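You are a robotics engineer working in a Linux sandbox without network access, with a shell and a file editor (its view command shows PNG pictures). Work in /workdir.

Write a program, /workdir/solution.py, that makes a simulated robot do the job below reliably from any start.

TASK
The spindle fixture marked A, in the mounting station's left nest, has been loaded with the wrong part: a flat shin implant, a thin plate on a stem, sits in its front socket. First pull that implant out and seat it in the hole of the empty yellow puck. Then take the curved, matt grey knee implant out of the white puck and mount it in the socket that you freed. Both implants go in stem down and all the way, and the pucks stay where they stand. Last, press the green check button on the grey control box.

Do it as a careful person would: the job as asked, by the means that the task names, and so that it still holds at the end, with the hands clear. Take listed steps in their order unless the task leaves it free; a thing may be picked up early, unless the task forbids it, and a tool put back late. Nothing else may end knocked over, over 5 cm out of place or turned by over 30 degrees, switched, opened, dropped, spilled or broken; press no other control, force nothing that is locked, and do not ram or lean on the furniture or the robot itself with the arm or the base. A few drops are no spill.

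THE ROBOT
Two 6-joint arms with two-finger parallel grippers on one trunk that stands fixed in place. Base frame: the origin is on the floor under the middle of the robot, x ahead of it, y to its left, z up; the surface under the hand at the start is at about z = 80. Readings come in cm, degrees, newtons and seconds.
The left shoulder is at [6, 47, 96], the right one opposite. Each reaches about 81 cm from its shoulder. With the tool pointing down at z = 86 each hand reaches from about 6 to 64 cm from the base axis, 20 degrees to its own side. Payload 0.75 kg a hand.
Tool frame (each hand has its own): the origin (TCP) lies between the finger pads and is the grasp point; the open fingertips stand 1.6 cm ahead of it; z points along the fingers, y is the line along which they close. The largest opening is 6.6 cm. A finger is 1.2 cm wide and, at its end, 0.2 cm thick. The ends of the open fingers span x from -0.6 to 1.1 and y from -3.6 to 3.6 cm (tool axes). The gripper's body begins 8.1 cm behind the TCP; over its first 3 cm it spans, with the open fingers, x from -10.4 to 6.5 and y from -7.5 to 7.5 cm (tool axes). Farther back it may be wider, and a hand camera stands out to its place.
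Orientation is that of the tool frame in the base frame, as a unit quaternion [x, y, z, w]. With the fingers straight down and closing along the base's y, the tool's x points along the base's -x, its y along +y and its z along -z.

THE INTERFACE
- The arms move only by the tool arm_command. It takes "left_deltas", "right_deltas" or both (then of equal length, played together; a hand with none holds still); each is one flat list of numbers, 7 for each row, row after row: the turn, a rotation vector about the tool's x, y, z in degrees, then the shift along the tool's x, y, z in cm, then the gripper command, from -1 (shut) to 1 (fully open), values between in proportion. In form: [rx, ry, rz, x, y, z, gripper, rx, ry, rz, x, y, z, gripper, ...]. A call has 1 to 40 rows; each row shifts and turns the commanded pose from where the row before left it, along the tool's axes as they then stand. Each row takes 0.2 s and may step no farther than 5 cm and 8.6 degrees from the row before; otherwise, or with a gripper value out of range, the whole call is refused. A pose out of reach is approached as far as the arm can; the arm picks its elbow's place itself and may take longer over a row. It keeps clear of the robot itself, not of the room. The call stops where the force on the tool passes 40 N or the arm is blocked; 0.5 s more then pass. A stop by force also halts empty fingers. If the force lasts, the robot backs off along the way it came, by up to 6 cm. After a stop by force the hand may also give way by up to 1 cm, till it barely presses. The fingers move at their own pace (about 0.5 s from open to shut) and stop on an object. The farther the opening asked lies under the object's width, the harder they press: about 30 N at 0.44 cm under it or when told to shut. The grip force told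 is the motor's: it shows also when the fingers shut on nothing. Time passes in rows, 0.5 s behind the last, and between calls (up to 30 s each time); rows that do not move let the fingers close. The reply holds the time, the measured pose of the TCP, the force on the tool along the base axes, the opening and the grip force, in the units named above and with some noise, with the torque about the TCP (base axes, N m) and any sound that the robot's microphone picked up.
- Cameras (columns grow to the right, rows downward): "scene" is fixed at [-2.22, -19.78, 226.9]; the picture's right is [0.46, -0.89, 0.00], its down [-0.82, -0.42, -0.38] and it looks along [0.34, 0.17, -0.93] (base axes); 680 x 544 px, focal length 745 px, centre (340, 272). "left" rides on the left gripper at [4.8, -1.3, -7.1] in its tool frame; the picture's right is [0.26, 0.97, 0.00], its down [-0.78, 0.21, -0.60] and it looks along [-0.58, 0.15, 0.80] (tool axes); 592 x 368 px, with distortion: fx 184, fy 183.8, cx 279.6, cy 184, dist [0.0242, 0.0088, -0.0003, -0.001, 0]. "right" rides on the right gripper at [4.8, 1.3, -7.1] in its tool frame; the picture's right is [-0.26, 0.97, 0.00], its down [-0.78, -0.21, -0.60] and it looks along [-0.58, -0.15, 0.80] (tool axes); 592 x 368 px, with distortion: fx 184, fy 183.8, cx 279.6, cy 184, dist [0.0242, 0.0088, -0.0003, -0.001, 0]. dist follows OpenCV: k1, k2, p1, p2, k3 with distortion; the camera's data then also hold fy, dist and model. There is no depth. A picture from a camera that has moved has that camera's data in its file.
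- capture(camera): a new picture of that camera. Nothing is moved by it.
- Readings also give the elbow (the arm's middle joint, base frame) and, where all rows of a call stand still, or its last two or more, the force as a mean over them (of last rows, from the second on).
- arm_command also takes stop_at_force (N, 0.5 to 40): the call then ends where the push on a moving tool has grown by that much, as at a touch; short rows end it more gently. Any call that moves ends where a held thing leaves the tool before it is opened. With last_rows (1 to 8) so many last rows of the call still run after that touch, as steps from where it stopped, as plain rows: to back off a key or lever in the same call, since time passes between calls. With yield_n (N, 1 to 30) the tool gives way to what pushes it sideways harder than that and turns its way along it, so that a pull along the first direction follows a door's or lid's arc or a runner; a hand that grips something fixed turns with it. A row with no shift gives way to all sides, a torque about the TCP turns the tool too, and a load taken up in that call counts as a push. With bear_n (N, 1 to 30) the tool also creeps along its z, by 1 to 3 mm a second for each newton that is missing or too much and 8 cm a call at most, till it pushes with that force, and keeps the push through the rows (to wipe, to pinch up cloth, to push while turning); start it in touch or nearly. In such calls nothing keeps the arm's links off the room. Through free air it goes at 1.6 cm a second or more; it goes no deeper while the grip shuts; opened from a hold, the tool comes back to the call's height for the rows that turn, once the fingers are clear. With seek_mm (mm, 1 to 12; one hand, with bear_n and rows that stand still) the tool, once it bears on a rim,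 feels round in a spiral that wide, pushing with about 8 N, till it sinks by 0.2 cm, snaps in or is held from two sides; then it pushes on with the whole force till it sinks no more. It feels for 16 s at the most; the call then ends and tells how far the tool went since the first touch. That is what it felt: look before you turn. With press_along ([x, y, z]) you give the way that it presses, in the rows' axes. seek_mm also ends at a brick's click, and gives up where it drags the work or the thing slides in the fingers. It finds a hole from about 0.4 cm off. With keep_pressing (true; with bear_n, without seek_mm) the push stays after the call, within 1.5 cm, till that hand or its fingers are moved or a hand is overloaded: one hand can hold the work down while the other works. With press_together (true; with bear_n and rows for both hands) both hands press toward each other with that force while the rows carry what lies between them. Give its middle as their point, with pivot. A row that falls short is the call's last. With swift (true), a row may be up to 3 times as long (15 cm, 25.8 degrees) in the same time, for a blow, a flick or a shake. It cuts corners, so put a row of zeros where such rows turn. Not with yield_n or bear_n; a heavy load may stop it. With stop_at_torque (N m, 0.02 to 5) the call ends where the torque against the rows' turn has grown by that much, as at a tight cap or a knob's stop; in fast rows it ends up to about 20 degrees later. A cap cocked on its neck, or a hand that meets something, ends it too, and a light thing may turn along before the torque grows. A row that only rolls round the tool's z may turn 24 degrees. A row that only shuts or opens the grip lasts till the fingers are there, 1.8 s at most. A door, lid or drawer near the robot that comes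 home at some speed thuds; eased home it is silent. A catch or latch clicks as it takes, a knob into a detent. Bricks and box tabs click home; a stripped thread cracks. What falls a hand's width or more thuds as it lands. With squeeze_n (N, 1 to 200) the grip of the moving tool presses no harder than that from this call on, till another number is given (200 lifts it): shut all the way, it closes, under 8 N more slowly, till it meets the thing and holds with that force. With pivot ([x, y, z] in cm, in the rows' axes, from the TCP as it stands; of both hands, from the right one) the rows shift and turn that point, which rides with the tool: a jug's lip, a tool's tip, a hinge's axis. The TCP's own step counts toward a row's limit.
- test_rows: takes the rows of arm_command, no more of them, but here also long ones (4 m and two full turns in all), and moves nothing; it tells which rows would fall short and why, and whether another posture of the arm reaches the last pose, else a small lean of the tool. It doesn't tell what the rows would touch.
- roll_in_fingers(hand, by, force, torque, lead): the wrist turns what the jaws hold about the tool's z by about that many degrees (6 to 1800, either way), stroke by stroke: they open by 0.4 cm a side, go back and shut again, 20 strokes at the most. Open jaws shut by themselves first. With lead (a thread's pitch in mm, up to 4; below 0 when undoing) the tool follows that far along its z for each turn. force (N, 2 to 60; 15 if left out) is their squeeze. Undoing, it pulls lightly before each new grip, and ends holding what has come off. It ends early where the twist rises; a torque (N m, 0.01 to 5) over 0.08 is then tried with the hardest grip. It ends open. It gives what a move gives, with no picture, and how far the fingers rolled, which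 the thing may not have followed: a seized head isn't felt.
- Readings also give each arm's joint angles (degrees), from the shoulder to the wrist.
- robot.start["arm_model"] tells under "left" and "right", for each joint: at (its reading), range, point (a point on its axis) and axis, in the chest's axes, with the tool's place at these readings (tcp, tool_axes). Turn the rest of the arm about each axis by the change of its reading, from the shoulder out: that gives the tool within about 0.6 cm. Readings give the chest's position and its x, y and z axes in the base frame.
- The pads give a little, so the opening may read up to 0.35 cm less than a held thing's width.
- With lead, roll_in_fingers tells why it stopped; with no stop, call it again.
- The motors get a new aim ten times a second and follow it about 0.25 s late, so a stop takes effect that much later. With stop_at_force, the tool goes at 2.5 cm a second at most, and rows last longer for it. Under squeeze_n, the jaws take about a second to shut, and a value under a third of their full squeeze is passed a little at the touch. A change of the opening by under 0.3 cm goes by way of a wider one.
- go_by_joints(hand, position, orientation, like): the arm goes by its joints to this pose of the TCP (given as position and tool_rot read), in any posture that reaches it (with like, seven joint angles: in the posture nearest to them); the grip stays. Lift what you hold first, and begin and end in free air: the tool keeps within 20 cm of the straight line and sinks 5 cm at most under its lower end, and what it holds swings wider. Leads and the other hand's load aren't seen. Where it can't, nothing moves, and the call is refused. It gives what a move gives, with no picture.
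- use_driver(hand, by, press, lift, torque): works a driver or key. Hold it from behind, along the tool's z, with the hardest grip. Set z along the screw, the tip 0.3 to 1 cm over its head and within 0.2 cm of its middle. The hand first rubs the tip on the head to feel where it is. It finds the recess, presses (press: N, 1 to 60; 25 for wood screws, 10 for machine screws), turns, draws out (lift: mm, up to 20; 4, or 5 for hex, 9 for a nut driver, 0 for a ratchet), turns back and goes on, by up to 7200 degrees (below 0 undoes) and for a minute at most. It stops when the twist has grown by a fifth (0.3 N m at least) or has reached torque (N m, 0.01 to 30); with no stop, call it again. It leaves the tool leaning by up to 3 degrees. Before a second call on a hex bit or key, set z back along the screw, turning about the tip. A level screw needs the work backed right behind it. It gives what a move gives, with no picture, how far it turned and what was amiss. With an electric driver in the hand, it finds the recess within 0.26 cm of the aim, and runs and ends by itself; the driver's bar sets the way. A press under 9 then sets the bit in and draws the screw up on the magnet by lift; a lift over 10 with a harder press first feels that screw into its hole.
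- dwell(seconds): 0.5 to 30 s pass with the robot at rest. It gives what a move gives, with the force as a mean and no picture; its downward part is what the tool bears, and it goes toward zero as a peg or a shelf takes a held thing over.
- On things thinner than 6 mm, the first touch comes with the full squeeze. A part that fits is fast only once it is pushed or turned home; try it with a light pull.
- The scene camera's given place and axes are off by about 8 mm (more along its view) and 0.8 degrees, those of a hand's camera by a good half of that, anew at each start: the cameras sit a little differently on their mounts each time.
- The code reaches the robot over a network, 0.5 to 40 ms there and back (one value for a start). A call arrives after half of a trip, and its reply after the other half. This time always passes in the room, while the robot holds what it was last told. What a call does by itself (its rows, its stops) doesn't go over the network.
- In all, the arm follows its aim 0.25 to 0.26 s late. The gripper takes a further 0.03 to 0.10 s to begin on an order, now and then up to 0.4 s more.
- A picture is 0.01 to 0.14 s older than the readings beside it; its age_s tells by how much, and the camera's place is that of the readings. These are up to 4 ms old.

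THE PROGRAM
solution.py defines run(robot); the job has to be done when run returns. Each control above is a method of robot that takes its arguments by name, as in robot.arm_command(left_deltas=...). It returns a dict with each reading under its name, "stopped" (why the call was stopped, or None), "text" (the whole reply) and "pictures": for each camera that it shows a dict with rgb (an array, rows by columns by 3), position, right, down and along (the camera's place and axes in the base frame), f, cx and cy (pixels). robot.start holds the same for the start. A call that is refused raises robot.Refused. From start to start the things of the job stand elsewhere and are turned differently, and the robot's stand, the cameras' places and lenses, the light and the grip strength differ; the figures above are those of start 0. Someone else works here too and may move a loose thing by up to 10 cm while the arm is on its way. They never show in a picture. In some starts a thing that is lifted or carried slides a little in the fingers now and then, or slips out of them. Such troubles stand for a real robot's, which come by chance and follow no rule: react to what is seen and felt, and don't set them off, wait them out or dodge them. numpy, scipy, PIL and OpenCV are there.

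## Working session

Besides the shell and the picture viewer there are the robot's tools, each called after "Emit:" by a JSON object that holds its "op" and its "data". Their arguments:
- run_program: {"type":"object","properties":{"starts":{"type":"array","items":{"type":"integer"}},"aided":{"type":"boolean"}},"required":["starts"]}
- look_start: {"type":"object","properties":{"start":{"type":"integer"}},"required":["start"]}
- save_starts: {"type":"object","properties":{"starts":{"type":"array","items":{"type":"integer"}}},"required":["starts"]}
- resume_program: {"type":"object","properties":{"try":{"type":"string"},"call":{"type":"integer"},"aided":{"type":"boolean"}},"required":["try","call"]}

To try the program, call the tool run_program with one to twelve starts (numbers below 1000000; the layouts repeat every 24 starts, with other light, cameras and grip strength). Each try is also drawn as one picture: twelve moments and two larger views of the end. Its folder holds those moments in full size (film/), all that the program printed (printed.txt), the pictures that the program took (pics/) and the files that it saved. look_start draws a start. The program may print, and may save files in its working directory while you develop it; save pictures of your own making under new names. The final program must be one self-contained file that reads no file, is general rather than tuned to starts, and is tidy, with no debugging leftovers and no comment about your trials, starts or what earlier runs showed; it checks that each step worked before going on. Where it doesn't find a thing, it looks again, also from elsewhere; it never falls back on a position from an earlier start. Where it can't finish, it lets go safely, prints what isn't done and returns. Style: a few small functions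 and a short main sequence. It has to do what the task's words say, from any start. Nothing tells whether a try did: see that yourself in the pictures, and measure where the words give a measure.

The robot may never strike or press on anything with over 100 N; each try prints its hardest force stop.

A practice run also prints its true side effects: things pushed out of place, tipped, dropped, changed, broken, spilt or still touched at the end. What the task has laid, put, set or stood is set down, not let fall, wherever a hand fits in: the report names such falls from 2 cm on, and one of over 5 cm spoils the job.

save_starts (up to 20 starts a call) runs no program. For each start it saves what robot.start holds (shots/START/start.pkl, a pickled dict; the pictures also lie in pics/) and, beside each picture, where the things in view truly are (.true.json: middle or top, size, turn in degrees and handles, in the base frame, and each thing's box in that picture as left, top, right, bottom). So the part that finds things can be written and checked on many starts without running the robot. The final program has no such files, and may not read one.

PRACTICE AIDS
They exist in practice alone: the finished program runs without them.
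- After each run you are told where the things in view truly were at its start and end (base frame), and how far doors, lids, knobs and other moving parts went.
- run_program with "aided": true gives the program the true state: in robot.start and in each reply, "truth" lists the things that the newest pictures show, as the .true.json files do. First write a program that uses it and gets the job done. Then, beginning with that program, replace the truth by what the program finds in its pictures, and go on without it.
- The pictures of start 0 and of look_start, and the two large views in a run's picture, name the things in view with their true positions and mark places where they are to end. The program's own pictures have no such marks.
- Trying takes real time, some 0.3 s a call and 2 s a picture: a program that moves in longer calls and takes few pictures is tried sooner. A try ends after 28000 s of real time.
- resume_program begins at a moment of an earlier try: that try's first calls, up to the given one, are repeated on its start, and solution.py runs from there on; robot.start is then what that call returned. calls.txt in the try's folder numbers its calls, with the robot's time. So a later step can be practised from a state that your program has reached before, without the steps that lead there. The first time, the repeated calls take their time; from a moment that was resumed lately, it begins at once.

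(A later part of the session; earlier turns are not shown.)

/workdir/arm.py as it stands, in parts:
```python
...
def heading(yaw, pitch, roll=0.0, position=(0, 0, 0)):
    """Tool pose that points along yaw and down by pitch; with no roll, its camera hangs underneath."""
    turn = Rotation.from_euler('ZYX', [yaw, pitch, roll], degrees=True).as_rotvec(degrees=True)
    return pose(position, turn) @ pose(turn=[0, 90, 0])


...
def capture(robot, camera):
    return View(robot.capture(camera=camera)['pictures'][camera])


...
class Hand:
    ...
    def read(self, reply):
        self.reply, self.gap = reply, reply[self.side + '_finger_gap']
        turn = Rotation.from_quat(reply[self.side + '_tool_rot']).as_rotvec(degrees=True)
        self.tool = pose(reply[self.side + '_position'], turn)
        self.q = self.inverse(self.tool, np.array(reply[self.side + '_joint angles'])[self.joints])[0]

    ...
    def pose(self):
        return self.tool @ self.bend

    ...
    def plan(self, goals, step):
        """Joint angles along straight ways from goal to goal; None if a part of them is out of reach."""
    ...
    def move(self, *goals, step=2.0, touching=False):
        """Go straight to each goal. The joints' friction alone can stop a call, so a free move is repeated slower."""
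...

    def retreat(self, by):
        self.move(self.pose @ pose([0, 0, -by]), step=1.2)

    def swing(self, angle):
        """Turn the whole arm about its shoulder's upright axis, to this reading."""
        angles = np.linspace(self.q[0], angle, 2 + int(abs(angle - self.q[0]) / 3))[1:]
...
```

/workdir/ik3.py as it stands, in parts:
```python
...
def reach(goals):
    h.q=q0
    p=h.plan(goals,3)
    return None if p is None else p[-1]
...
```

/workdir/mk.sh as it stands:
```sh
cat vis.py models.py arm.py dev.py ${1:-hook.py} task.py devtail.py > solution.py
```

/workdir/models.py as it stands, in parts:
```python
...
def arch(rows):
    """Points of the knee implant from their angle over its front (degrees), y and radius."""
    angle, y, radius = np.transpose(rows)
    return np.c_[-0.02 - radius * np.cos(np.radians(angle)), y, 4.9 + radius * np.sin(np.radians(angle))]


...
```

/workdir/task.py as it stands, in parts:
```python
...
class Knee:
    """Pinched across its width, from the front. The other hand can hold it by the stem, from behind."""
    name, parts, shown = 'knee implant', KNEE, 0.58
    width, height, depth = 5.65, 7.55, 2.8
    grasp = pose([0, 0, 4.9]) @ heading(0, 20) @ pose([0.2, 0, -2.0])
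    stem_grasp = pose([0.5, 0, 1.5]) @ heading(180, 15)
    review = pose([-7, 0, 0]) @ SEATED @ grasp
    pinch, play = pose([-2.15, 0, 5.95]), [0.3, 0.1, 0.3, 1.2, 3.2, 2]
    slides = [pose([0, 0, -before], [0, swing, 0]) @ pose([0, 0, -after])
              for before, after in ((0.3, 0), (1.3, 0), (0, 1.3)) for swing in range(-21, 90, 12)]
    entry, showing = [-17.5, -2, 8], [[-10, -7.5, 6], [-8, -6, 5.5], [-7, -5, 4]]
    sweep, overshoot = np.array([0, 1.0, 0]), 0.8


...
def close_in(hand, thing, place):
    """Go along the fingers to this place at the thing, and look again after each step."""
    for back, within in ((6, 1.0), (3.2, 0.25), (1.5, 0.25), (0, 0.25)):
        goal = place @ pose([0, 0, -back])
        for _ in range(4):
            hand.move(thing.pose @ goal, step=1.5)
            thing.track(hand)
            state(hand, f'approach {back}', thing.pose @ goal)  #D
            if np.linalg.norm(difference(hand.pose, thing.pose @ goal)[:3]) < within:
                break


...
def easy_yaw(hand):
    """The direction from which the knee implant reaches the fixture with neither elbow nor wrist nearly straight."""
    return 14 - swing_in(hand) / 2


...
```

```bash
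cd /workdir && python - <<'E'
def edit(f,pairs):
    s=open(f).read()
    for a,b in pairs:
        assert s.count(a)==1,a
        s=s.replace(a,b)
    open(f,'w').write(s)
edit('arm.py',[('''    def retreat(self, by):
        self.move(self.pose @ pose([0, 0, -by]), step=1.2)
''','''    def retreat(self, by):
        """Back off along the fingers, by as much of this as is in reach."""
        goals = [self.pose @ pose([0, 0, -back]) for back in np.linspace(by, 0, 5)]
        self.move(next((goal for goal in goals if self.plan([goal], 1.2)), self.pose), step=1.2)
''')])
edit('task.py',[('5.65, 7.55','5.38, 7.55'),
('heading(0, 20) @ pose([0.2, 0, -2.0])','heading(0, 17) @ pose([0.1, 0, -0.6])'),
('review = pose([-7, 0, 0])','review = pose([-8.3, 0, 0.4])'),
('pose([-2.15, 0, 5.95])','pose([-1.9, 0, 6.4])'),
('((6, 1.0), (3.2, 0.25), (1.5, 0.25), (0, 0.25))','((7, 1.0), (4.5, 0.25), (2.2, 0.25), (0, 0.25))'),
('return 14 - swing_in','return 12 - swing_in'),
('Pinched across its width, from the front.','Pinched across its width, from the front, so deep that the fingertips reach into its arch.\n\n   '),
])
E
sed -n 29,42p task.py; sed -n 212,226p task.py; sed -n 378,392p task.py; sh mk.sh; cat rep.py
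```

```text
    """Pinched across its width, from the front, so deep that the fingertips reach into its arch.

    The other hand can hold it by the stem, from behind."""
    name, parts, shown = 'knee implant', KNEE, 0.58
    width, height, depth = 5.38, 7.55, 2.8
    grasp = pose([0, 0, 4.9]) @ heading(0, 17) @ pose([0.1, 0, -0.6])
    stem_grasp = pose([0.5, 0, 1.5]) @ heading(180, 15)
    review = pose([-8.3, 0, 0.4]) @ SEATED @ grasp
    pinch, play = pose([-1.9, 0, 6.4]), [0.3, 0.1, 0.3, 1.2, 3.2, 2]
    slides = [pose([0, 0, -before], [0, swing, 0]) @ pose([0, 0, -after])
              for before, after in ((0.3, 0), (1.3, 0), (0, 1.3)) for swing in range(-21, 90, 12)]
    entry, showing = [-17.5, -2, 8], [[-10, -7.5, 6], [-8, -6, 5.5], [-7, -5, 4]]
    sweep, overshoot = np.array([0, 1.0, 0]), 0.8


    def go(self, *places, lean=0, step=1.0):
        turn = lean * np.cross(UP, self.implant.sweep)
        goals = [self.mouth @ pose(place, turn) @ inv(self.hand.held) for place in places]
        self.hand.move(*goals, step=step, touching=places[-1][2] < 0)

    def guide(self, *places, lean=0, step=0.5):
        self.go(*places, lean=lean, step=step)
        place = places[-1]  #D
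        view = self.holder.track(self.hand)
        state(self.hand, f'put {np.round(place, 2)} tip {self.tip} {turn_of(inv(self.mouth) @ self.hand.pose @ self.hand.held).round(1)}')  #D
        LOG[-1].update(place=place, tip=self.hand.pose @ self.hand.held, hole=self.holder.pose, yaw=self.holder.yaw, name=self.implant.name)  #D
        return view

    def measure(self):
        """Do a step at a holder. While that is not found, swing the arm elsewhere and search its whole area again."""
        for swing in (10, -15, 35, None):
            try:
                if holder.pose is None:
                    raise Lost(f'the {holder.name} is not to be found')
                return step()
            except Lost as trouble:
                say('LOST', trouble)  #D
                if swing is None or self.left.load:
                    raise
            withdraw(hand, holder)
            views = [hand.look()]
            hand.swing(swing if hand is self.right else -swing)
            self.spot(holder, views + [hand.look(), scene_view(self.robot)])

import sys,re,glob
from dbg import *
def errs(d):
    L=pickle.load(open(d+'/log.pkl','rb')); out={}; FX=[t for l in L if l['truth'] for t in l['truth'] if t['name']=='fixture A socket 1'][:1]
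    for i,l in enumerate(L):
        if 'tip' not in l or not l['truth']: continue
        th={t['name']:t for t in FX+l['truth']}; shin=l['name'][0]=='s'
        t=th.get('flat shin implant' if shin else 'matt knee implant'); h=th.get('yellow puck socket' if shin else 'fixture A socket 1')
        if not t or not h: continue
        R=pose(turn=[0,0,l['yaw']])[:3,:3]; m=[-0.15,0,2.6] if shin else [0,0,3.9]
        est=apply(l['tip'],m)-l['hole'][:3,3]; tr=np.array(t['centre'])-np.array(h['top'])-[0,0,2.6]
        out.setdefault(l['name'][:4],[]).append(np.r_[i,l['place'],(est-tr)@R,t['tilt'],np.degrees(np.arccos(min(1,l['tip'][2,2]))),tr@R-m,(l['tip'][:3,3]-l['hole'][:3,3])@R])
    return {k:np.array(v) for k,v in out.items()}
if __name__=='__main__':
  for d in sorted(glob.glob(f'runs/{sys.argv[1]}_start*'),key=lambda p:int(p.split('start')[1])):
    try: txt=open(d+'/dev.txt').read()
    except Exception as e: print(d,e); continue
    pecks=[len(re.findall(r'^put \[[^\]]*-0\.9 *\].*gap '+g,txt,re.M)) for g in ('0','[56]')]
    print(d[5:],'pecks',pecks,'t',open(d+'/calls.txt').read().split('\n')[-2].split()[1],[l[:100] for l in txt.split('\n') if re.search('!!|UNF|LOST|REGRIP|INDUCED|SLID',l) and 'click' not in l])
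    if len(sys.argv)>2:
        for l in txt.split('\n'):
            if re.match('SEEN|MEAS',l): print('     ',re.sub(' +',' ',l).replace(' implant',''))
    for k,v in errs(d).items():
        v=v[np.abs(v[:,3]-0.6)<0.01]
        if len(v): print('     ',k,len(v),'bias',v[:,4:7].mean(0),'sd',v[:,4:7].std(0),'tilt',v[:,7].max())
```

Emit:
{"op": "run_program", "data": {"starts": [24,28,29,32,33,42,72,73,85,14], "aided": true}}

```text
start 24: the program ran to its end; ended at 163 s after 108 calls; force stops 0; side effects: none; picture: runs/064_start24/film.png
truly, at the start (base frame, cm): flat shin implant middle [69.4, -19.0, 105.6], turned -90.0 degrees; yellow puck socket top [42.9, -35.6, 82.0], turned 23.0 degrees; matt knee implant middle [44.0, -11.0, 85.9], turned -90.0 degrees; fixture A socket 1 top [69.5, -19.0, 103.0], turned -90.0 degrees; check button middle [61.7, 35.0, 86.8], slid to -0.0 (shut 0.0, open 0.5); carrier puck middle [42.9, -35.6, 82.3], turned 23.0 degrees; emergency stop button middle [62.7, 52.8, 88.7], slid to 0.0 (shut 0.0, open 0.9); nest selector switch middle [62.0, 46.5, 87.1], turned to -40.0 degrees (shut -40.0, open 40.0); turn button middle [61.7, 40.5, 86.8], slid to -0.0 (shut 0.0, open 0.5)
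truly, at the end (base frame, cm): flat shin implant middle [42.8, -36.1, 84.6], turned -118.0 degrees; matt knee implant middle [69.4, -19.0, 106.9], turned -83.0 degrees; check button middle [61.7, 35.0, 86.8], slid to -0.0 (shut 0.0, open 0.5); carrier puck middle [42.9, -36.2, 82.3], turned 24.0 degrees; emergency stop button middle [62.7, 52.8, 88.7], slid to 0.0 (shut 0.0, open 0.9); nest selector switch middle [62.0, 46.5, 87.1], turned to -40.0 degrees (shut -40.0, open 40.0); turn button middle [61.7, 40.5, 86.8], slid to -0.0 (shut 0.0, open 0.5)
truly, parts that move: check button slides from 0 (shut) to 5 (open) mm: -0 at the start, -0 to 5 on the way, -0 at the end; emergency stop button slides from 0 (shut) to 9 (open) mm: 0 at the start, 0 to 0 on the way, 0 at the end; nest selector switch turns from -40 (shut) to 40 (open) degrees: -40 at the start, -40 to -40 on the way, -40 at the end; turn button slides from 0 (shut) to 5 (open) mm: -0 at the start, -0 to -0 on the way, -0 at the end; left turning nest turns from 0 (shut) to 360 (open) degrees: -0 at the start, -0 to -0 on the way, -0 at the end; right turning nest turns from 0 (shut) to 360 (open) degrees: 0 at the start, 0 to 0 on the way, 0 at the end; hold-down plate slides from 0 (shut) to 80 (open) mm: -0 at the start, -0 to -0 on the way, -0 at the end; middle table drawer slides from 0 (shut) to 380 (open) mm: 0 at the start, 0 to 0 on the way, 0 at the end

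start 28: the program ran to its end; ended at 164 s after 123 calls; force stops 0; side effects: none; picture: runs/064_start28/film.png
truly, at the start (base frame, cm): flat shin implant middle [69.4, -19.0, 105.6], turned -90.0 degrees; yellow puck socket top [34.4, -26.9, 82.0], turned 111.0 degrees; matt knee implant middle [44.0, -11.0, 85.9], turned -90.0 degrees; fixture A socket 1 top [69.5, -19.0, 103.0], turned -90.0 degrees; check button middle [61.7, 35.0, 86.8], slid to -0.0 (shut 0.0, open 0.5); carrier puck middle [34.4, -26.9, 82.3], turned 111.0 degrees; emergency stop button middle [62.7, 52.8, 88.7], slid to 0.0 (shut 0.0, open 0.9); nest selector switch middle [62.0, 46.5, 87.1], turned to -40.0 degrees (shut -40.0, open 40.0); turn button middle [61.7, 40.5, 86.8], slid to -0.0 (shut 0.0, open 0.5)
truly, at the end (base frame, cm): flat shin implant middle [34.4, -26.7, 84.6], turned -122.0 degrees; matt knee implant middle [69.4, -18.9, 106.9], turned -78.0 degrees; check button middle [61.7, 35.0, 86.8], slid to -0.0 (shut 0.0, open 0.5); carrier puck middle [34.5, -26.9, 82.3], turned 111.0 degrees; emergency stop button middle [62.7, 52.8, 88.7], slid to 0.0 (shut 0.0, open 0.9); nest selector switch middle [62.0, 46.5, 87.1], turned to -40.0 degrees (shut -40.0, open 40.0); turn button middle [61.7, 40.5, 86.8], slid to -0.0 (shut 0.0, open 0.5)
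truly, parts that move: check button slides from 0 (shut) to 5 (open) mm: -0 at the start, -0 to 5 on the way, -0 at the end; emergency stop button slides from 0 (shut) to 9 (open) mm: 0 at the start, 0 to 0 on the way, 0 at the end; nest selector switch turns from -40 (shut) to 40 (open) degrees: -40 at the start, -40 to -40 on the way, -40 at the end; turn button slides from 0 (shut) to 5 (open) mm: -0 at the start, -0 to -0 on the way, -0 at the end; left turning nest turns from 0 (shut) to 360 (open) degrees: -0 at the start, -0 to -0 on the way, -0 at the end; right turning nest turns from 0 (shut) to 360 (open) degrees: 0 at the start, 0 to 0 on the way, 0 at the end; hold-down plate slides from 0 (shut) to 80 (open) mm: -0 at the start, -0 to -0 on the way, -0 at the end; middle table drawer slides from 0 (shut) to 380 (open) mm: 0 at the start, 0 to 0 on the way, 0 at the end

start 29: the program ran to its end; ended at 162 s after 110 calls; force stops 0; side effects: none; picture: runs/064_start29/film.png
truly, at the start (base frame, cm): flat shin implant middle [69.4, -19.0, 105.6], turned -90.0 degrees; yellow puck socket top [40.0, -29.8, 82.0], turned -79.0 degrees; matt knee implant middle [44.0, -11.0, 85.9], turned -90.0 degrees; check button middle [61.7, 35.0, 86.8], slid to -0.0 (shut 0.0, open 0.5); carrier puck middle [40.0, -29.8, 82.3], turned -79.0 degrees; emergency stop button middle [62.7, 52.8, 88.7], slid to 0.0 (shut 0.0, open 0.9); nest selector switch middle [62.0, 46.5, 87.1], turned to -40.0 degrees (shut -40.0, open 40.0); turn button middle [61.7, 40.5, 86.8], slid to -0.0 (shut 0.0, open 0.5)
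truly, at the end (base frame, cm): flat shin implant middle [39.9, -30.1, 84.6], turned -123.0 degrees; matt knee implant middle [69.4, -19.0, 106.9], turned -78.0 degrees; fixture A socket 1 top [69.5, -19.0, 103.0], turned -90.0 degrees; check button middle [61.7, 35.0, 86.8], slid to -0.0 (shut 0.0, open 0.5); emergency stop button middle [62.7, 52.8, 88.7], slid to 0.0 (shut 0.0, open 0.9); nest selector switch middle [62.0, 46.5, 87.1], turned to -40.0 degrees (shut -40.0, open 40.0); turn button middle [61.7, 40.5, 86.8], slid to -0.0 (shut 0.0, open 0.5); carrier puck middle [40.0, -30.2, 82.3], turned -79.0 degrees
truly, parts that move: check button slides from 0 (shut) to 5 (open) mm: -0 at the start, -0 to 5 on the way, -0 at the end; emergency stop button slides from 0 (shut) to 9 (open) mm: 0 at the start, 0 to 0 on the way, 0 at the end; nest selector switch turns from -40 (shut) to 40 (open) degrees: -40 at the start, -40 to -40 on the way, -40 at the end; turn button slides from 0 (shut) to 5 (open) mm: -0 at the start, -0 to -0 on the way, -0 at the end; left turning nest turns from 0 (shut) to 360 (open) degrees: -0 at the start, -0 to -0 on the way, -0 at the end; right turning nest turns from 0 (shut) to 360 (open) degrees: 0 at the start, 0 to 0 on the way, 0 at the end; hold-down plate slides from 0 (shut) to 80 (open) mm: -0 at the start, -0 to -0 on the way, -0 at the end; middle table drawer slides from 0 (shut) to 380 (open) mm: 0 at the start, 0 to 0 on the way, 0 at the end

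start 32: the program ran to its end; ended at 177 s after 120 calls; force stops 0; side effects: none; picture: runs/064_start32/film.png
truly, at the start (base frame, cm): flat shin implant middle [69.4, -19.0, 105.6], turned -90.0 degrees; yellow puck socket top [47.0, -32.3, 82.0], turned -113.0 degrees; matt knee implant middle [44.0, -11.0, 85.9], turned -90.0 degrees; fixture A socket 1 top [69.5, -19.0, 103.0], turned -90.0 degrees; check button middle [61.7, 35.0, 86.8], slid to -0.0 (shut 0.0, open 0.5); carrier puck middle [47.0, -32.3, 82.3], turned -113.0 degrees; emergency stop button middle [62.7, 52.8, 88.7], slid to 0.0 (shut 0.0, open 0.9); nest selector switch middle [62.0, 46.5, 87.1], turned to -40.0 degrees (shut -40.0, open 40.0); turn button middle [61.7, 40.5, 86.8], slid to -0.0 (shut 0.0, open 0.5)
truly, at the end (base frame, cm): flat shin implant middle [46.8, -32.7, 84.6], turned -105.0 degrees; matt knee implant middle [69.4, -19.0, 106.9], turned -78.0 degrees; fixture A socket 1 top [69.5, -19.0, 103.0], turned -90.0 degrees; check button middle [61.7, 35.0, 86.8], slid to -0.0 (shut 0.0, open 0.5); emergency stop button middle [62.7, 52.8, 88.7], slid to 0.0 (shut 0.0, open 0.9); nest selector switch middle [62.0, 46.5, 87.1], turned to -40.0 degrees (shut -40.0, open 40.0); turn button middle [61.7, 40.5, 86.8], slid to -0.0 (shut 0.0, open 0.5)
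truly, parts that move: check button slides from 0 (shut) to 5 (open) mm: -0 at the start, -0 to 5 on the way, -0 at the end; emergency stop button slides from 0 (shut) to 9 (open) mm: 0 at the start, 0 to 0 on the way, 0 at the end; nest selector switch turns from -40 (shut) to 40 (open) degrees: -40 at the start, -40 to -40 on the way, -40 at the end; turn button slides from 0 (shut) to 5 (open) mm: -0 at the start, -0 to -0 on the way, -0 at the end; left turning nest turns from 0 (shut) to 360 (open) degrees: -0 at the start, -0 to -0 on the way, -0 at the end; right turning nest turns from 0 (shut) to 360 (open) degrees: 0 at the start, 0 to 0 on the way, 0 at the end; middle table drawer slides from 0 (shut) to 380 (open) mm: 0 at the start, 0 to 0 on the way, 0 at the end; hold-down plate slides from 0 (shut) to 80 (open) mm: -0 at the start, -0 to -0 on the way, -0 at the end

start 33: the program ran to its end; ended at 159 s after 111 calls; force stops 0; side effects: none; picture: runs/064_start33/film.png
truly, at the start (base frame, cm): flat shin implant middle [69.4, -19.0, 105.6], turned -90.0 degrees; yellow puck socket top [36.2, -25.9, 82.0], turned 141.0 degrees; matt knee implant middle [44.0, -11.0, 85.9], turned -90.0 degrees; fixture A socket 1 top [69.5, -19.0, 103.0], turned -90.0 degrees; check button middle [61.7, 35.0, 86.8], slid to -0.0 (shut 0.0, open 0.5); carrier puck middle [36.2, -25.9, 82.3], turned 141.0 degrees; emergency stop button middle [62.7, 52.8, 88.7], slid to 0.0 (shut 0.0, open 0.9); nest selector switch middle [62.0, 46.5, 87.1], turned to -40.0 degrees (shut -40.0, open 40.0); turn button middle [61.7, 40.5, 86.8], slid to -0.0 (shut 0.0, open 0.5)
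truly, at the end (base frame, cm): flat shin implant middle [36.5, -26.0, 84.6], turned -130.0 degrees; matt knee implant middle [69.4, -19.0, 106.9], turned -79.0 degrees; check button middle [61.7, 35.0, 86.8], slid to -0.0 (shut 0.0, open 0.5); nest selector switch middle [62.0, 46.5, 87.1], turned to -40.0 degrees (shut -40.0, open 40.0); emergency stop button middle [62.7, 52.8, 88.7], slid to 0.0 (shut 0.0, open 0.9); turn button middle [61.7, 40.5, 86.8], slid to -0.0 (shut 0.0, open 0.5); carrier puck middle [36.5, -26.2, 82.3], turned 141.0 degrees
truly, parts that move: check button slides from 0 (shut) to 5 (open) mm: -0 at the start, -0 to 5 on the way, -0 at the end; emergency stop button slides from 0 (shut) to 9 (open) mm: 0 at the start, 0 to 0 on the way, 0 at the end; nest selector switch turns from -40 (shut) to 40 (open) degrees: -40 at the start, -40 to -40 on the way, -40 at the end; turn button slides from 0 (shut) to 5 (open) mm: -0 at the start, -0 to -0 on the way, -0 at the end; left turning nest turns from 0 (shut) to 360 (open) degrees: -0 at the start, -0 to -0 on the way, -0 at the end; right turning nest turns from 0 (shut) to 360 (open) degrees: 0 at the start, 0 to 0 on the way, 0 at the end; hold-down plate slides from 0 (shut) to 80 (open) mm: -0 at the start, -0 to -0 on the way, -0 at the end; middle table drawer slides from 0 (shut) to 380 (open) mm: 0 at the start, 0 to 0 on the way, 0 at the end

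start 42: the program ran to its end; ended at 162 s after 110 calls; force stops 0; side effects: none; picture: runs/064_start42/film.png
truly, at the start (base frame, cm): flat shin implant middle [69.4, -14.0, 105.6], turned -90.0 degrees; yellow puck socket top [37.0, -26.7, 82.0], turned 56.0 degrees; matt knee implant middle [44.0, -6.0, 85.9], turned -90.0 degrees; fixture A socket 1 top [69.5, -14.0, 103.0], turned -90.0 degrees; check button middle [61.7, 40.0, 86.8], slid to -0.0 (shut 0.0, open 0.5); carrier puck middle [37.0, -26.7, 82.3], turned 56.0 degrees; turn button middle [61.7, 45.5, 86.8], slid to -0.0 (shut 0.0, open 0.5); nest selector switch middle [62.0, 51.5, 87.1], turned to -40.0 degrees (shut -40.0, open 40.0); emergency stop button middle [62.7, 57.8, 88.7], slid to 0.0 (shut 0.0, open 0.9)
truly, at the end (base frame, cm): flat shin implant middle [37.0, -26.6, 84.6], turned -110.0 degrees; matt knee implant middle [69.4, -14.0, 106.9], turned -81.0 degrees; check button middle [61.7, 40.0, 86.8], slid to -0.0 (shut 0.0, open 0.5); carrier puck middle [37.1, -26.7, 82.3], turned 56.0 degrees; turn button middle [61.7, 45.5, 86.8], slid to -0.0 (shut 0.0, open 0.5); nest selector switch middle [62.0, 51.5, 87.1], turned to -40.0 degrees (shut -40.0, open 40.0); emergency stop button middle [62.7, 57.8, 88.7], slid to 0.0 (shut 0.0, open 0.9)
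truly, parts that move: check button slides from 0 (shut) to 5 (open) mm: -0 at the start, -0 to 5 on the way, -0 at the end; turn button slides from 0 (shut) to 5 (open) mm: -0 at the start, -0 to -0 on the way, -0 at the end; nest selector switch turns from -40 (shut) to 40 (open) degrees: -40 at the start, -40 to -40 on the way, -40 at the end; emergency stop button slides from 0 (shut) to 9 (open) mm: 0 at the start, 0 to 0 on the way, 0 at the end; left turning nest turns from 0 (shut) to 360 (open) degrees: -0 at the start, -0 to -0 on the way, -0 at the end; right turning nest turns from 0 (shut) to 360 (open) degrees: 0 at the start, 0 to 0 on the way, 0 at the end; hold-down plate slides from 0 (shut) to 80 (open) mm: -0 at the start, -0 to -0 on the way, -0 at the end; middle table drawer slides from 0 (shut) to 380 (open) mm: 0 at the start, 0 to 0 on the way, 0 at the end

start 72: the program ran to its end; ended at 182 s after 109 calls; force stops 0; side effects: catch tray left was pushed out of place; picture: runs/064_start72/film.png
truly, at the start (base frame, cm): flat shin implant middle [69.4, -19.0, 105.6], turned -90.0 degrees; yellow puck socket top [42.9, -35.6, 82.0], turned 23.0 degrees; matt knee implant middle [44.0, -11.0, 85.9], turned -90.0 degrees; fixture A socket 1 top [69.5, -19.0, 103.0], turned -90.0 degrees; check button middle [61.7, 35.0, 86.8], slid to -0.0 (shut 0.0, open 0.5); carrier puck middle [42.9, -35.6, 82.3], turned 23.0 degrees; emergency stop button middle [62.7, 52.8, 88.7], slid to 0.0 (shut 0.0, open 0.9); nest selector switch middle [62.0, 46.5, 87.1], turned to -40.0 degrees (shut -40.0, open 40.0); turn button middle [61.7, 40.5, 86.8], slid to -0.0 (shut 0.0, open 0.5)
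truly, at the end (base frame, cm): flat shin implant middle [42.8, -35.6, 84.6], turned -125.0 degrees; yellow puck socket top [42.9, -35.8, 82.0], turned 23.0 degrees; matt knee implant middle [57.2, -21.0, 83.9], turned -122.0 degrees; fixture A socket 1 top [69.5, -19.0, 103.0], turned -90.0 degrees; check button middle [61.7, 35.0, 86.8], slid to -0.0 (shut 0.0, open 0.5); carrier puck middle [43.9, -11.0, 82.3], turned -90.0 degrees; carrier puck middle [42.9, -35.8, 82.3], turned 23.0 degrees; middle table drawer middle [47.0, -24.3, 66.5], slid to 0.0 (shut 0.0, open 38.0); left turning nest middle [75.0, -19.0, 95.9], turned to -0.0 degrees (shut 0.0, open 360.0); catch tray middle [68.2, -22.2, 80.7], turned -100.0 degrees
truly, parts that move: check button slides from 0 (shut) to 5 (open) mm: -0 at the start, -0 to -0 on the way, -0 at the end; emergency stop button slides from 0 (shut) to 9 (open) mm: 0 at the start, 0 to 0 on the way, 0 at the end; nest selector switch turns from -40 (shut) to 40 (open) degrees: -40 at the start, -40 to -40 on the way, -40 at the end; turn button slides from 0 (shut) to 5 (open) mm: -0 at the start, -0 to -0 on the way, -0 at the end; left turning nest turns from 0 (shut) to 360 (open) degrees: -0 at the start, -0 to -0 on the way, -0 at the end; right turning nest turns from 0 (shut) to 360 (open) degrees: 0 at the start, 0 to 0 on the way, 0 at the end; hold-down plate slides from 0 (shut) to 80 (open) mm: -0 at the start, -0 to -0 on the way, -0 at the end; middle table drawer slides from 0 (shut) to 380 (open) mm: 0 at the start, 0 to 0 on the way, 0 at the end
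Stopped: the white puck is not to be seen. Not done: take the knee implant out of the white puck; mount the knee implant in the fixture; press the check button

start 73: the program ran to its end; ended at 239 s after 149 calls; force stops 0; side effects: none; picture: runs/064_start73/film.png
truly, at the start (base frame, cm): flat shin implant middle [69.4, -19.0, 105.6], turned -90.0 degrees; yellow puck socket top [40.5, -28.4, 82.0], turned -93.0 degrees; matt knee implant middle [44.0, -11.0, 85.9], turned -90.0 degrees; check button middle [61.7, 35.0, 86.8], slid to -0.0 (shut 0.0, open 0.5); carrier puck middle [40.5, -28.4, 82.3], turned -93.0 degrees; emergency stop button middle [62.7, 52.8, 88.7], slid to 0.0 (shut 0.0, open 0.9); nest selector switch middle [62.0, 46.5, 87.1], turned to -40.0 degrees (shut -40.0, open 40.0); turn button middle [61.7, 40.5, 86.8], slid to -0.0 (shut 0.0, open 0.5)
truly, at the end (base frame, cm): flat shin implant middle [40.6, -28.6, 84.6], turned -106.0 degrees; yellow puck socket top [40.8, -28.7, 82.0], turned -93.0 degrees; matt knee implant middle [69.4, -19.0, 106.9], turned -82.0 degrees; check button middle [61.7, 35.0, 86.8], slid to -0.0 (shut 0.0, open 0.5); emergency stop button middle [62.7, 52.8, 88.7], slid to 0.0 (shut 0.0, open 0.9); nest selector switch middle [62.0, 46.5, 87.1], turned to -40.0 degrees (shut -40.0, open 40.0); turn button middle [61.7, 40.5, 86.8], slid to -0.0 (shut 0.0, open 0.5)
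truly, parts that move: check button slides from 0 (shut) to 5 (open) mm: -0 at the start, -0 to 5 on the way, -0 at the end; emergency stop button slides from 0 (shut) to 9 (open) mm: 0 at the start, 0 to 0 on the way, 0 at the end; nest selector switch turns from -40 (shut) to 40 (open) degrees: -40 at the start, -40 to -40 on the way, -40 at the end; turn button slides from 0 (shut) to 5 (open) mm: -0 at the start, -0 to -0 on the way, -0 at the end; left turning nest turns from 0 (shut) to 360 (open) degrees: -0 at the start, -0 to -0 on the way, -0 at the end; right turning nest turns from 0 (shut) to 360 (open) degrees: 0 at the start, 0 to 0 on the way, 0 at the end; middle table drawer slides from 0 (shut) to 380 (open) mm: 0 at the start, 0 to 0 on the way, 0 at the end; hold-down plate slides from 0 (shut) to 80 (open) mm: -0 at the start, -0 to -0 on the way, -0 at the end

start 85: the program ran to its end; ended at 160 s after 106 calls; force stops 0; side effects: none; picture: runs/064_start85/film.png
truly, at the start (base frame, cm): flat shin implant middle [69.4, -19.0, 105.6], turned -90.0 degrees; yellow puck socket top [48.8, -37.8, 82.0], turned 19.0 degrees; matt knee implant middle [44.0, -11.0, 85.9], turned -90.0 degrees; check button middle [61.7, 35.0, 86.8], slid to -0.0 (shut 0.0, open 0.5); carrier puck middle [48.8, -37.8, 82.3], turned 19.0 degrees; emergency stop button middle [62.7, 52.8, 88.7], slid to 0.0 (shut 0.0, open 0.9); nest selector switch middle [62.0, 46.5, 87.1], turned to -40.0 degrees (shut -40.0, open 40.0); turn button middle [61.7, 40.5, 86.8], slid to -0.0 (shut 0.0, open 0.5)
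truly, at the end (base frame, cm): flat shin implant middle [49.0, -37.7, 84.6], turned -118.0 degrees; yellow puck socket top [49.1, -37.8, 82.0], turned 19.0 degrees; matt knee implant middle [69.4, -19.0, 106.9], turned -80.0 degrees; check button middle [61.7, 35.0, 86.8], slid to -0.0 (shut 0.0, open 0.5); carrier puck middle [49.1, -37.8, 82.3], turned 19.0 degrees; emergency stop button middle [62.7, 52.8, 88.7], slid to 0.0 (shut 0.0, open 0.9); nest selector switch middle [62.0, 46.5, 87.1], turned to -40.0 degrees (shut -40.0, open 40.0); turn button middle [61.7, 40.5, 86.8], slid to -0.0 (shut 0.0, open 0.5)
truly, parts that move: check button slides from 0 (shut) to 5 (open) mm: -0 at the start, -0 to 5 on the way, -0 at the end; emergency stop button slides from 0 (shut) to 9 (open) mm: 0 at the start, 0 to 0 on the way, 0 at the end; nest selector switch turns from -40 (shut) to 40 (open) degrees: -40 at the start, -40 to -40 on the way, -40 at the end; turn button slides from 0 (shut) to 5 (open) mm: -0 at the start, -0 to -0 on the way, -0 at the end; left turning nest turns from 0 (shut) to 360 (open) degrees: -0 at the start, -0 to -0 on the way, -0 at the end; right turning nest turns from 0 (shut) to 360 (open) degrees: 0 at the start, 0 to 0 on the way, 0 at the end; hold-down plate slides from 0 (shut) to 80 (open) mm: -0 at the start, -0 to -0 on the way, -0 at the end; middle table drawer slides from 0 (shut) to 380 (open) mm: 0 at the start, 0 to 0 on the way, 0 at the end

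start 14: the program ran to its end; ended at 171 s after 114 calls; force stops 0; side effects: none; picture: runs/064_start14/film.png
truly, at the start (base frame, cm): flat shin implant middle [74.4, -24.0, 105.6], turned -90.0 degrees; yellow puck socket top [41.9, -40.0, 82.0], turned -118.0 degrees; matt knee implant middle [49.0, -16.0, 85.9], turned -90.0 degrees; fixture A socket 1 top [74.5, -24.0, 103.0], turned -90.0 degrees; check button middle [66.7, 30.0, 86.8], slid to -0.0 (shut 0.0, open 0.5); carrier puck middle [41.9, -40.0, 82.3], turned -118.0 degrees
truly, at the end (base frame, cm): flat shin implant middle [41.9, -40.3, 84.6], turned -122.0 degrees; yellow puck socket top [42.0, -40.4, 82.0], turned -118.0 degrees; matt knee implant middle [74.3, -24.1, 106.9], turned -83.0 degrees; check button middle [66.7, 30.0, 86.8], slid to -0.0 (shut 0.0, open 0.5); carrier puck middle [42.0, -40.4, 82.3], turned -118.0 degrees
truly, parts that move: check button slides from 0 (shut) to 5 (open) mm: -0 at the start, -0 to 5 on the way, -0 at the end; left turning nest turns from 0 (shut) to 360 (open) degrees: -0 at the start, -0 to -0 on the way, -0 at the end; right turning nest turns from 0 (shut) to 360 (open) degrees: 0 at the start, 0 to 0 on the way, 0 at the end; middle table drawer slides from 0 (shut) to 380 (open) mm: 0 at the start, 0 to 0 on the way, 0 at the end; hold-down plate slides from 0 (shut) to 80 (open) mm: -0 at the start, -0 to -0 on the way, -0 at the end; main switch turns from 0 (shut) to 90 (open) degrees: 90 at the start, 90 to 90 on the way, 90 at the end; left table drawer slides from 0 (shut) to 380 (open) mm: 0 at the start, 0 to 0 on the way, 0 at the end; turn button slides from 0 (shut) to 5 (open) mm: -0 at the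 start, -0 to -0 on the way, -0 at the end
```

```bash
cd /workdir && python rep.py 064 v | grep -v "shin" | cut -c1-260; echo; grep -n -A14 "^approach 0" runs/064_start72/dev.txt | tail -16 | cut -c1-170
```

```text
064_start14 pecks [1, 1] t 170.8 []
      MEASURE knee [ 0.08 -0.01 0.29] [ 0.9 10.6 1.2] tip [-1.13 0.12 0.05] 0.86 5.36
      SEEN knee [ 0. -0.03 0.04 -0.54 1.2 0.09] 0.84
      SEEN knee [-0.08 -0.03 -0.11 1.45 1.82 -3.86] 0.78
      knee 1 bias [ 0.08 -0.04  0.15] sd [0. 0. 0.] tilt 12.0
064_start24 pecks [1, 1] t 162.8 []
      MEASURE knee [-0.09 -0.02 0.17] [0.5 7.9 1.1] tip [-0.99 0.06 -0.03] 0.77 5.32
      SEEN knee [-0.03 -0.08 0.09 -0.57 0.65 0.16] 0.66
      SEEN knee [ 0. 0.04 0.06 0.64 -0.25 -1.21] 0.83
      knee 1 bias [0.09 0.05 0.13] sd [0. 0. 0.] tilt 12.0
064_start28 pecks [1, 1] t 164.5 ['   !! 61 arm_command ["right hand out of reach, approached as far as the arm can: row 4 (row 4: the ']
      MEASURE knee [ 0.04 -0.05 0.06] [-0.3 0.5 -0.4] tip [-0.01 -0.09 0.05] 0.83 5.37
      SEEN knee [-0.04 0.08 0.06 0.61 -0.38 0.66] 0.83
      SEEN knee [-0.05 0.07 0.08 0.15 -0.33 -0.75] 0.8
      knee 2 bias [ 0.07 -0.02  0.14] sd [0.01 0.   0.02] tilt 12.0
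064_start29 pecks [1, 1] t 162.3 []
      MEASURE knee [0.07 0.03 0.01] [ 0.2 -0. -0.4] tip [0.08 0.04 0.02] 0.83 5.38
      SEEN knee [-0.06 0.02 0.06 0.86 0.91 -4.29] 0.77
      SEEN knee [-0. -0.06 0.09 -0.41 -0.64 -0.59] 0.84
      knee 1 bias [0.05 0.08 0.25] sd [0. 0. 0.] tilt 12.0
064_start32 pecks [1, 1] t 176.8 ['LOST the yellow puck is not to be seen']
      MEASURE knee [-0.05 -0.06 -0.11] [ 0.2 0.2 -0.3] tip [-0.07 -0.05 -0.11] 0.8 5.4
      SEEN knee [ 0.01 0.01 0.1 -0.13 1.45 -2.7 ] 0.79
      SEEN knee [ 0.08 -0.01 0.11 0.11 -1. -0.85] 0.83
      knee 1 bias [ 0.12 -0.03  0.15] sd [0. 0. 0.] tilt 12.0
064_start33 pecks [1, 1] t 159.2 []
      MEASURE knee [-0.02 -0.01 0.18] [0.5 0.2 0.8] tip [-0.05 0.07 0.17] 0.85 5.37
      SEEN knee [-0.03 -0.03 0.46 -0.33 1.15 0.33] 0.77
      SEEN knee [ 0.02 -0.06 0.1 -0.4 -1.04 -0.71] 0.9
      knee 1 bias [ 0.13 -0.05  0.14] sd [0. 0. 0.] tilt 12.0
064_start42 pecks [1, 1] t 162.4 ['   !! 48 arm_command ["right hand out of reach, approached as far as the arm can: row 4 (row 4: the ']
      MEASURE knee [0.06 0.01 0.06] [0.1 5.4 0.4] tip [-0.56 0.03 -0.09] 0.83 5.4
      SEEN knee [-0.02 -0.07 0.08 0.32 -0.04 -0.03] 0.75
      SEEN knee [-0.03 0.06 0.09 1.04 0.13 -2.07] 0.83
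      knee 2 bias [0.11 0.03 0.11] sd [0.04 0.02 0.01] tilt 12.0
064_start72 pecks [1, 0] t 182.0 ['LOST the yellow puck is not to be seen', 'LOST the knee implant does not come out of the white puck', 'LOST the white puck is not to be seen', 'LOST the white puck is not to be seen', 'LOST the white puck is not to be seen', 
064_start73 pecks [1, 1] t 239.2 ['REGRIP 14.986944699425745']
      MEASURE knee [ 0.01 -0. 0.22] [-2.1 15. -2.1] tip [-1.71 -0.28 -0.05] 0.82 5.34
      MEASURE knee [ 0.14 -0.01 0.07] [-0.4 6.2 -1.3] tip [-0.57 -0.09 -0.09] 0.83 5.37
      SEEN knee [-0.02 -0.07 0.08 -0.5 0.53 0.18] 0.7
      SEEN knee [-0.01 -0.05 0.06 -0.61 -0.42 0.06] 0.85
      knee 1 bias [0.09 0.07 0.14] sd [0. 0. 0.] tilt 11.0
064_start85 pecks [1, 1] t 160.2 []
      MEASURE knee [0.13 0.02 0.06] [-0.4 4.8 -1. ] tip [-0.42 -0.05 -0.07] 0.88 5.43
      SEEN knee [-0.03 -0.08 0.07 -0.61 0.15 0.78] 0.73
      SEEN knee [ 0.01 0.03 -0.06 -0.03 2.92 -0.39] 0.82
      knee 1 bias [0.11 0.01 0.06] sd [0. 0. 0.] tilt 12.0

--
53:approach 0 # 75 t 103.7 [ 42.4 -10.3  86.7] [ 0.02  0.01  0.11  0.09 -0.06 -0.26] F [ -6 -11   5] gap 6.61 q [  65   36  107 -106   60  139]
54-lift # 78 t 107.8 [ 42.4 -10.2  87.4] [-0.03  0.03 -0.79 -0.8   0.65  0.07] F [  6  13 -15] gap 5.38 q [  65   35  107 -105   60  137]
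55-lift # 80 t 109.7 [ 42.4 -10.3  89.7] [-0.   -0.07 -0.55 -0.42  0.61 -0.19] F [  5  12 -14] gap 5.38 q [  65   32  107 -103   59  134]
56-lift # 82 t 111.9 [ 42.4 -10.1  92. ] [ 0.02  0.08  0.33  0.33 -0.19  0.18] F [  4   6 -10] gap 0.0 q [  65   29  107 -102   59  132]
57-LOST the knee implant does not come out of the white puck
58-spot white puck [ 43.72 -11.18  84.43] 0.77
59-  fit 41 white puck [42.98 -9.91 84.26] [-0.4 -1.7  2.3] 0.55
60-LOST the white puck is not to be seen
61-spot white puck [ 43.56 -11.33  84.21] 0.77
62-  fit 45 white puck [ 42.81 -10.03  84.29] [0.2 0.4 3.6] 0.54
63-LOST the white puck is not to be seen
64-spot white puck [ 43.48 -11.13  84.88] 0.75
65-  fit 49 white puck [ 42.97 -10.2   84.08] [ 1.4 -0.  -4. ] 0.5
66-LOST the white puck is not to be seen
67-UNFINISHED the white puck is not to be seen
```

```bash
cd /workdir && cat > solution.py <<'E'
import numpy as np
from scipy.spatial.transform import Rotation
def run(robot):
    r=robot.dwell(seconds=2)
    def show(r): print(r['t'],r['right_position'], r['right_finger_gap'], r['right_grip_force'], r['right_force'], r['stopped'],[l for l in r['text'].split('\n') if not l.startswith(('t:','left_','right','chest','truth'))])
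    show(r)
    R=Rotation.from_quat(r['right_tool_rot']).as_matrix()
    for k in range(10):
        d=R.T@[0,0,0.5 if k<6 else 2]
        r=robot.arm_command(right_deltas=[0,0,0,*map(float,d),-1]*(1 if k<6 else 2))
        show(r); robot.capture(camera='right')
        if r['right_finger_gap']<2: break
E
```

```text
(no output)
```

Emit:
{"op": "resume_program", "data": {"try": "064_start72", "call": 81}}

```text
start 72: the program ran to its end; ended at 115 s after 3 calls; force stops 0; side effects: catch tray left was pushed out of place; picture: runs/065_start72/film.png
truly, at the start (base frame, cm): flat shin implant middle [69.4, -19.0, 105.6], turned -90.0 degrees; yellow puck socket top [42.9, -35.6, 82.0], turned 23.0 degrees; matt knee implant middle [44.0, -11.0, 85.9], turned -90.0 degrees; fixture A socket 1 top [69.5, -19.0, 103.0], turned -90.0 degrees; check button middle [61.7, 35.0, 86.8], slid to -0.0 (shut 0.0, open 0.5); carrier puck middle [42.9, -35.6, 82.3], turned 23.0 degrees; emergency stop button middle [62.7, 52.8, 88.7], slid to 0.0 (shut 0.0, open 0.9); nest selector switch middle [62.0, 46.5, 87.1], turned to -40.0 degrees (shut -40.0, open 40.0); turn button middle [61.7, 40.5, 86.8], slid to -0.0 (shut 0.0, open 0.5)
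truly, at the end (base frame, cm): flat shin implant middle [42.8, -35.6, 84.6], turned -125.0 degrees; matt knee implant middle [57.2, -21.0, 83.9], turned -122.0 degrees; fixture A socket 1 top [69.5, -19.0, 103.0], turned -90.0 degrees; check button middle [61.7, 35.0, 86.8], slid to -0.0 (shut 0.0, open 0.5); carrier puck middle [43.9, -11.0, 82.3], turned -90.0 degrees; carrier puck middle [42.9, -35.8, 82.3], turned 23.0 degrees; middle table drawer middle [47.0, -24.3, 66.5], slid to 0.0 (shut 0.0, open 38.0); catch tray middle [68.2, -22.2, 80.7], turned -100.0 degrees; left turning nest middle [75.0, -19.0, 95.9], turned to -0.0 degrees (shut 0.0, open 360.0); socket tray middle [66.5, 14.0, 81.7], turned -90.0 degrees; left table drawer middle [47.0, 22.2, 66.5], slid to 0.0 (shut 0.0, open 38.0); emergency stop button middle [62.7, 52.8, 88.7], slid to 0.0 (shut 0.0, open 0.9); nest selector switch middle [62.0, 46.5, 87.1], turned to -40.0 degrees (shut -40.0, open 40.0); spindle fixture middle [75.0, -19.0, 119.0], turned -90.0 degrees; turn button middle [61.7, 40.5, 86.8], slid to -0.0 (shut 0.0, open 0.5)
truly, parts that move: check button slides from 0 (shut) to 5 (open) mm: -0 at the start, -0 to -0 on the way, -0 at the end; emergency stop button slides from 0 (shut) to 9 (open) mm: 0 at the start, 0 to 0 on the way, 0 at the end; nest selector switch turns from -40 (shut) to 40 (open) degrees: -40 at the start, -40 to -40 on the way, -40 at the end; turn button slides from 0 (shut) to 5 (open) mm: -0 at the start, -0 to -0 on the way, -0 at the end; left turning nest turns from 0 (shut) to 360 (open) degrees: -0 at the start, -0 to -0 on the way, -0 at the end; right turning nest turns from 0 (shut) to 360 (open) degrees: 0 at the start, 0 to 0 on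 the way, 0 at the end; hold-down plate slides from 0 (shut) to 80 (open) mm: -0 at the start, -0 to -0 on the way, -0 at the end; middle table drawer slides from 0 (shut) to 380 (open) mm: 0 at the start, 0 to 0 on the way, 0 at the end
114.4 [42.59, -8.74, 92.92] 0.0 15.2 [2.6, 6.0, -9.4] None []
115.1 [42.59, -8.76, 92.92] 0.0 14.7 [-0.2, -4.0, -0.6] stopped in row 1 (right hand): the held thing left the tool; the commanded pose is now the measured one ['stopped in row 1 (right hand): the held thing left the tool; the commanded pose is now the measured one']
```

```bash
cd /workdir && sed -n 72,84p runs/064_start72/calls.txt
```

```text
72 101.8 s arm_command
73 101.9 s capture
74 103.7 s arm_command
75 103.7 s capture
76 106.1 s arm_command
77 107.8 s arm_command
78 107.8 s capture
79 109.7 s arm_command
80 109.7 s capture
81 111.9 s arm_command
82 111.9 s capture
83 113.8 s arm_command
84 116.7 s arm_command
```

Emit:
{"op": "resume_program", "data": {"try": "064_start72", "call": 80}}

```text
start 72: the program ran to its end; ended at 121 s after 21 calls; force stops 0; side effects: casting is still touched; picture: runs/066_start72/film.png
truly, at the start (base frame, cm): flat shin implant middle [69.4, -19.0, 105.6], turned -90.0 degrees; yellow puck socket top [42.9, -35.6, 82.0], turned 23.0 degrees; matt knee implant middle [44.0, -11.0, 85.9], turned -90.0 degrees; fixture A socket 1 top [69.5, -19.0, 103.0], turned -90.0 degrees; check button middle [61.7, 35.0, 86.8], slid to -0.0 (shut 0.0, open 0.5); carrier puck middle [42.9, -35.6, 82.3], turned 23.0 degrees; emergency stop button middle [62.7, 52.8, 88.7], slid to 0.0 (shut 0.0, open 0.9); nest selector switch middle [62.0, 46.5, 87.1], turned to -40.0 degrees (shut -40.0, open 40.0);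 turn button middle [61.7, 40.5, 86.8], slid to -0.0 (shut 0.0, open 0.5)
truly, at the end (base frame, cm): flat shin implant middle [42.8, -35.6, 84.6], turned -125.0 degrees; matt knee implant middle [44.9, -10.8, 105.4], turned -90.0 degrees; fixture A socket 1 top [69.5, -19.0, 103.0], turned -90.0 degrees; check button middle [61.7, 35.0, 86.8], slid to -0.0 (shut 0.0, open 0.5); carrier puck middle [44.0, -11.0, 82.3], turned -90.0 degrees; catch tray middle [60.5, -20.0, 80.7], turned -90.0 degrees; left turning nest middle [75.0, -19.0, 95.9], turned to -0.0 degrees (shut 0.0, open 360.0); spindle fixture middle [75.0, -19.0, 119.0], turned -90.0 degrees; carrier puck middle [42.9, -35.8, 82.3], turned 23.0 degrees; emergency stop button middle [62.7, 52.8, 88.7], slid to 0.0 (shut 0.0, open 0.9); nest selector switch middle [62.0, 46.5, 87.1], turned to -40.0 degrees (shut -40.0, open 40.0); turn button middle [61.7, 40.5, 86.8], slid to -0.0 (shut 0.0, open 0.5); socket tray middle [66.5, 14.0, 81.7], turned -90.0 degrees; middle table drawer middle [47.0, -24.3, 66.5], slid to 0.0 (shut 0.0, open 38.0)
truly, parts that move: check button slides from 0 (shut) to 5 (open) mm: -0 at the start, -0 to -0 on the way, -0 at the end; emergency stop button slides from 0 (shut) to 9 (open) mm: 0 at the start, 0 to 0 on the way, 0 at the end; nest selector switch turns from -40 (shut) to 40 (open) degrees: -40 at the start, -40 to -40 on the way, -40 at the end; turn button slides from 0 (shut) to 5 (open) mm: -0 at the start, -0 to -0 on the way, -0 at the end; left turning nest turns from 0 (shut) to 360 (open) degrees: -0 at the start, -0 to -0 on the way, -0 at the end; right turning nest turns from 0 (shut) to 360 (open) degrees: 0 at the start, 0 to 0 on the way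, 0 at the end; hold-down plate slides from 0 (shut) to 80 (open) mm: -0 at the start, -0 to -0 on the way, -0 at the end; middle table drawer slides from 0 (shut) to 380 (open) mm: 0 at the start, 0 to 0 on the way, 0 at the end
112.2 [42.57, -8.78, 90.49] 5.4 20.9 [4.5, 10.3, -12.8] None []
113.0 [42.57, -8.86, 90.82] 5.4 21.5 [4.2, 6.9, -13.9] None []
113.7 [42.6, -8.88, 91.31] 5.4 21.2 [2.7, 4.8, -13.2] None []
114.4 [42.57, -8.86, 91.89] 5.4 20.7 [3.9, 8.3, -14.1] None []
115.8 [42.52, -8.79, 92.57] 5.83 21.0 [6.9, 14.2, -12.4] None []
116.5 [42.51, -8.78, 93.04] 5.83 21.0 [6.8, 15.0, -12.7] None []
117.2 [42.48, -8.82, 93.43] 5.83 21.0 [5.3, 12.2, -12.9] None []
118.2 [42.38, -9.02, 97.19] 5.83 21.2 [-1.7, 0.3, -13.5] None []
119.1 [42.47, -8.92, 101.21] 5.83 20.9 [-1.2, 0.5, -12.7] None []
120.0 [42.43, -8.97, 105.02] 5.83 21.1 [0.5, 1.4, -12.5] None []
121.0 [42.33, -9.0, 109.0] 5.83 20.6 [1.1, 0.4, -12.6] None []
```

```bash
cd /workdir && cp sol_final_v3.py solution.py; python - <<'E'
import glob, cv2, numpy as np, json
fs=sorted(glob.glob('runs/066_start72/pics/*_right.png'))[-8:-5]
print(fs)
cv2.imwrite('mine/a.png',np.hstack([cv2.resize(cv2.imread(f)[0:260,150:420],None,fx=1.8,fy=1.8,interpolation=cv2.INTER_CUBIC) for f in fs]))
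E
for r in 061_start73 061_start85 061_start72 062_start73 062_start85 062_start72 063_start72 063_start73 063_start85; do echo -n "$r: "; n=$(grep -m1 "^lift" runs/$r/dev.txt | awk '{print $3}'); sed -n "$((n-2)),$((n+8))p" runs/$r/calls.txt | awk '$4=="arm_command"{if(p) printf "%.1f ", $2-p} {p=$2} END{print ""}'; done
```

```text
['runs/066_start72/pics/106_right.png', 'runs/066_start72/pics/108_right.png', 'runs/066_start72/pics/110_right.png']
061_start73: 1.7 1.9 1.7 2.2 3.7 
061_start85: 2.3 1.8 1.7 2.4 3.3 
061_start72: 1.8 1.8 1.7 2.3 3.5 
062_start73: 1.7 1.7 1.5 2.3 3.3 
062_start85: 1.7 2.0 1.7 2.3 3.4 
062_start72: 1.7 2.1 1.9 2.1 3.5 
063_start72: 1.8 1.8 1.7 2.3 3.5 
063_start73: 1.7 1.7 1.4 2.1 3.4 
063_start85: 1.7 1.9 1.6 2.4 3.3 
```

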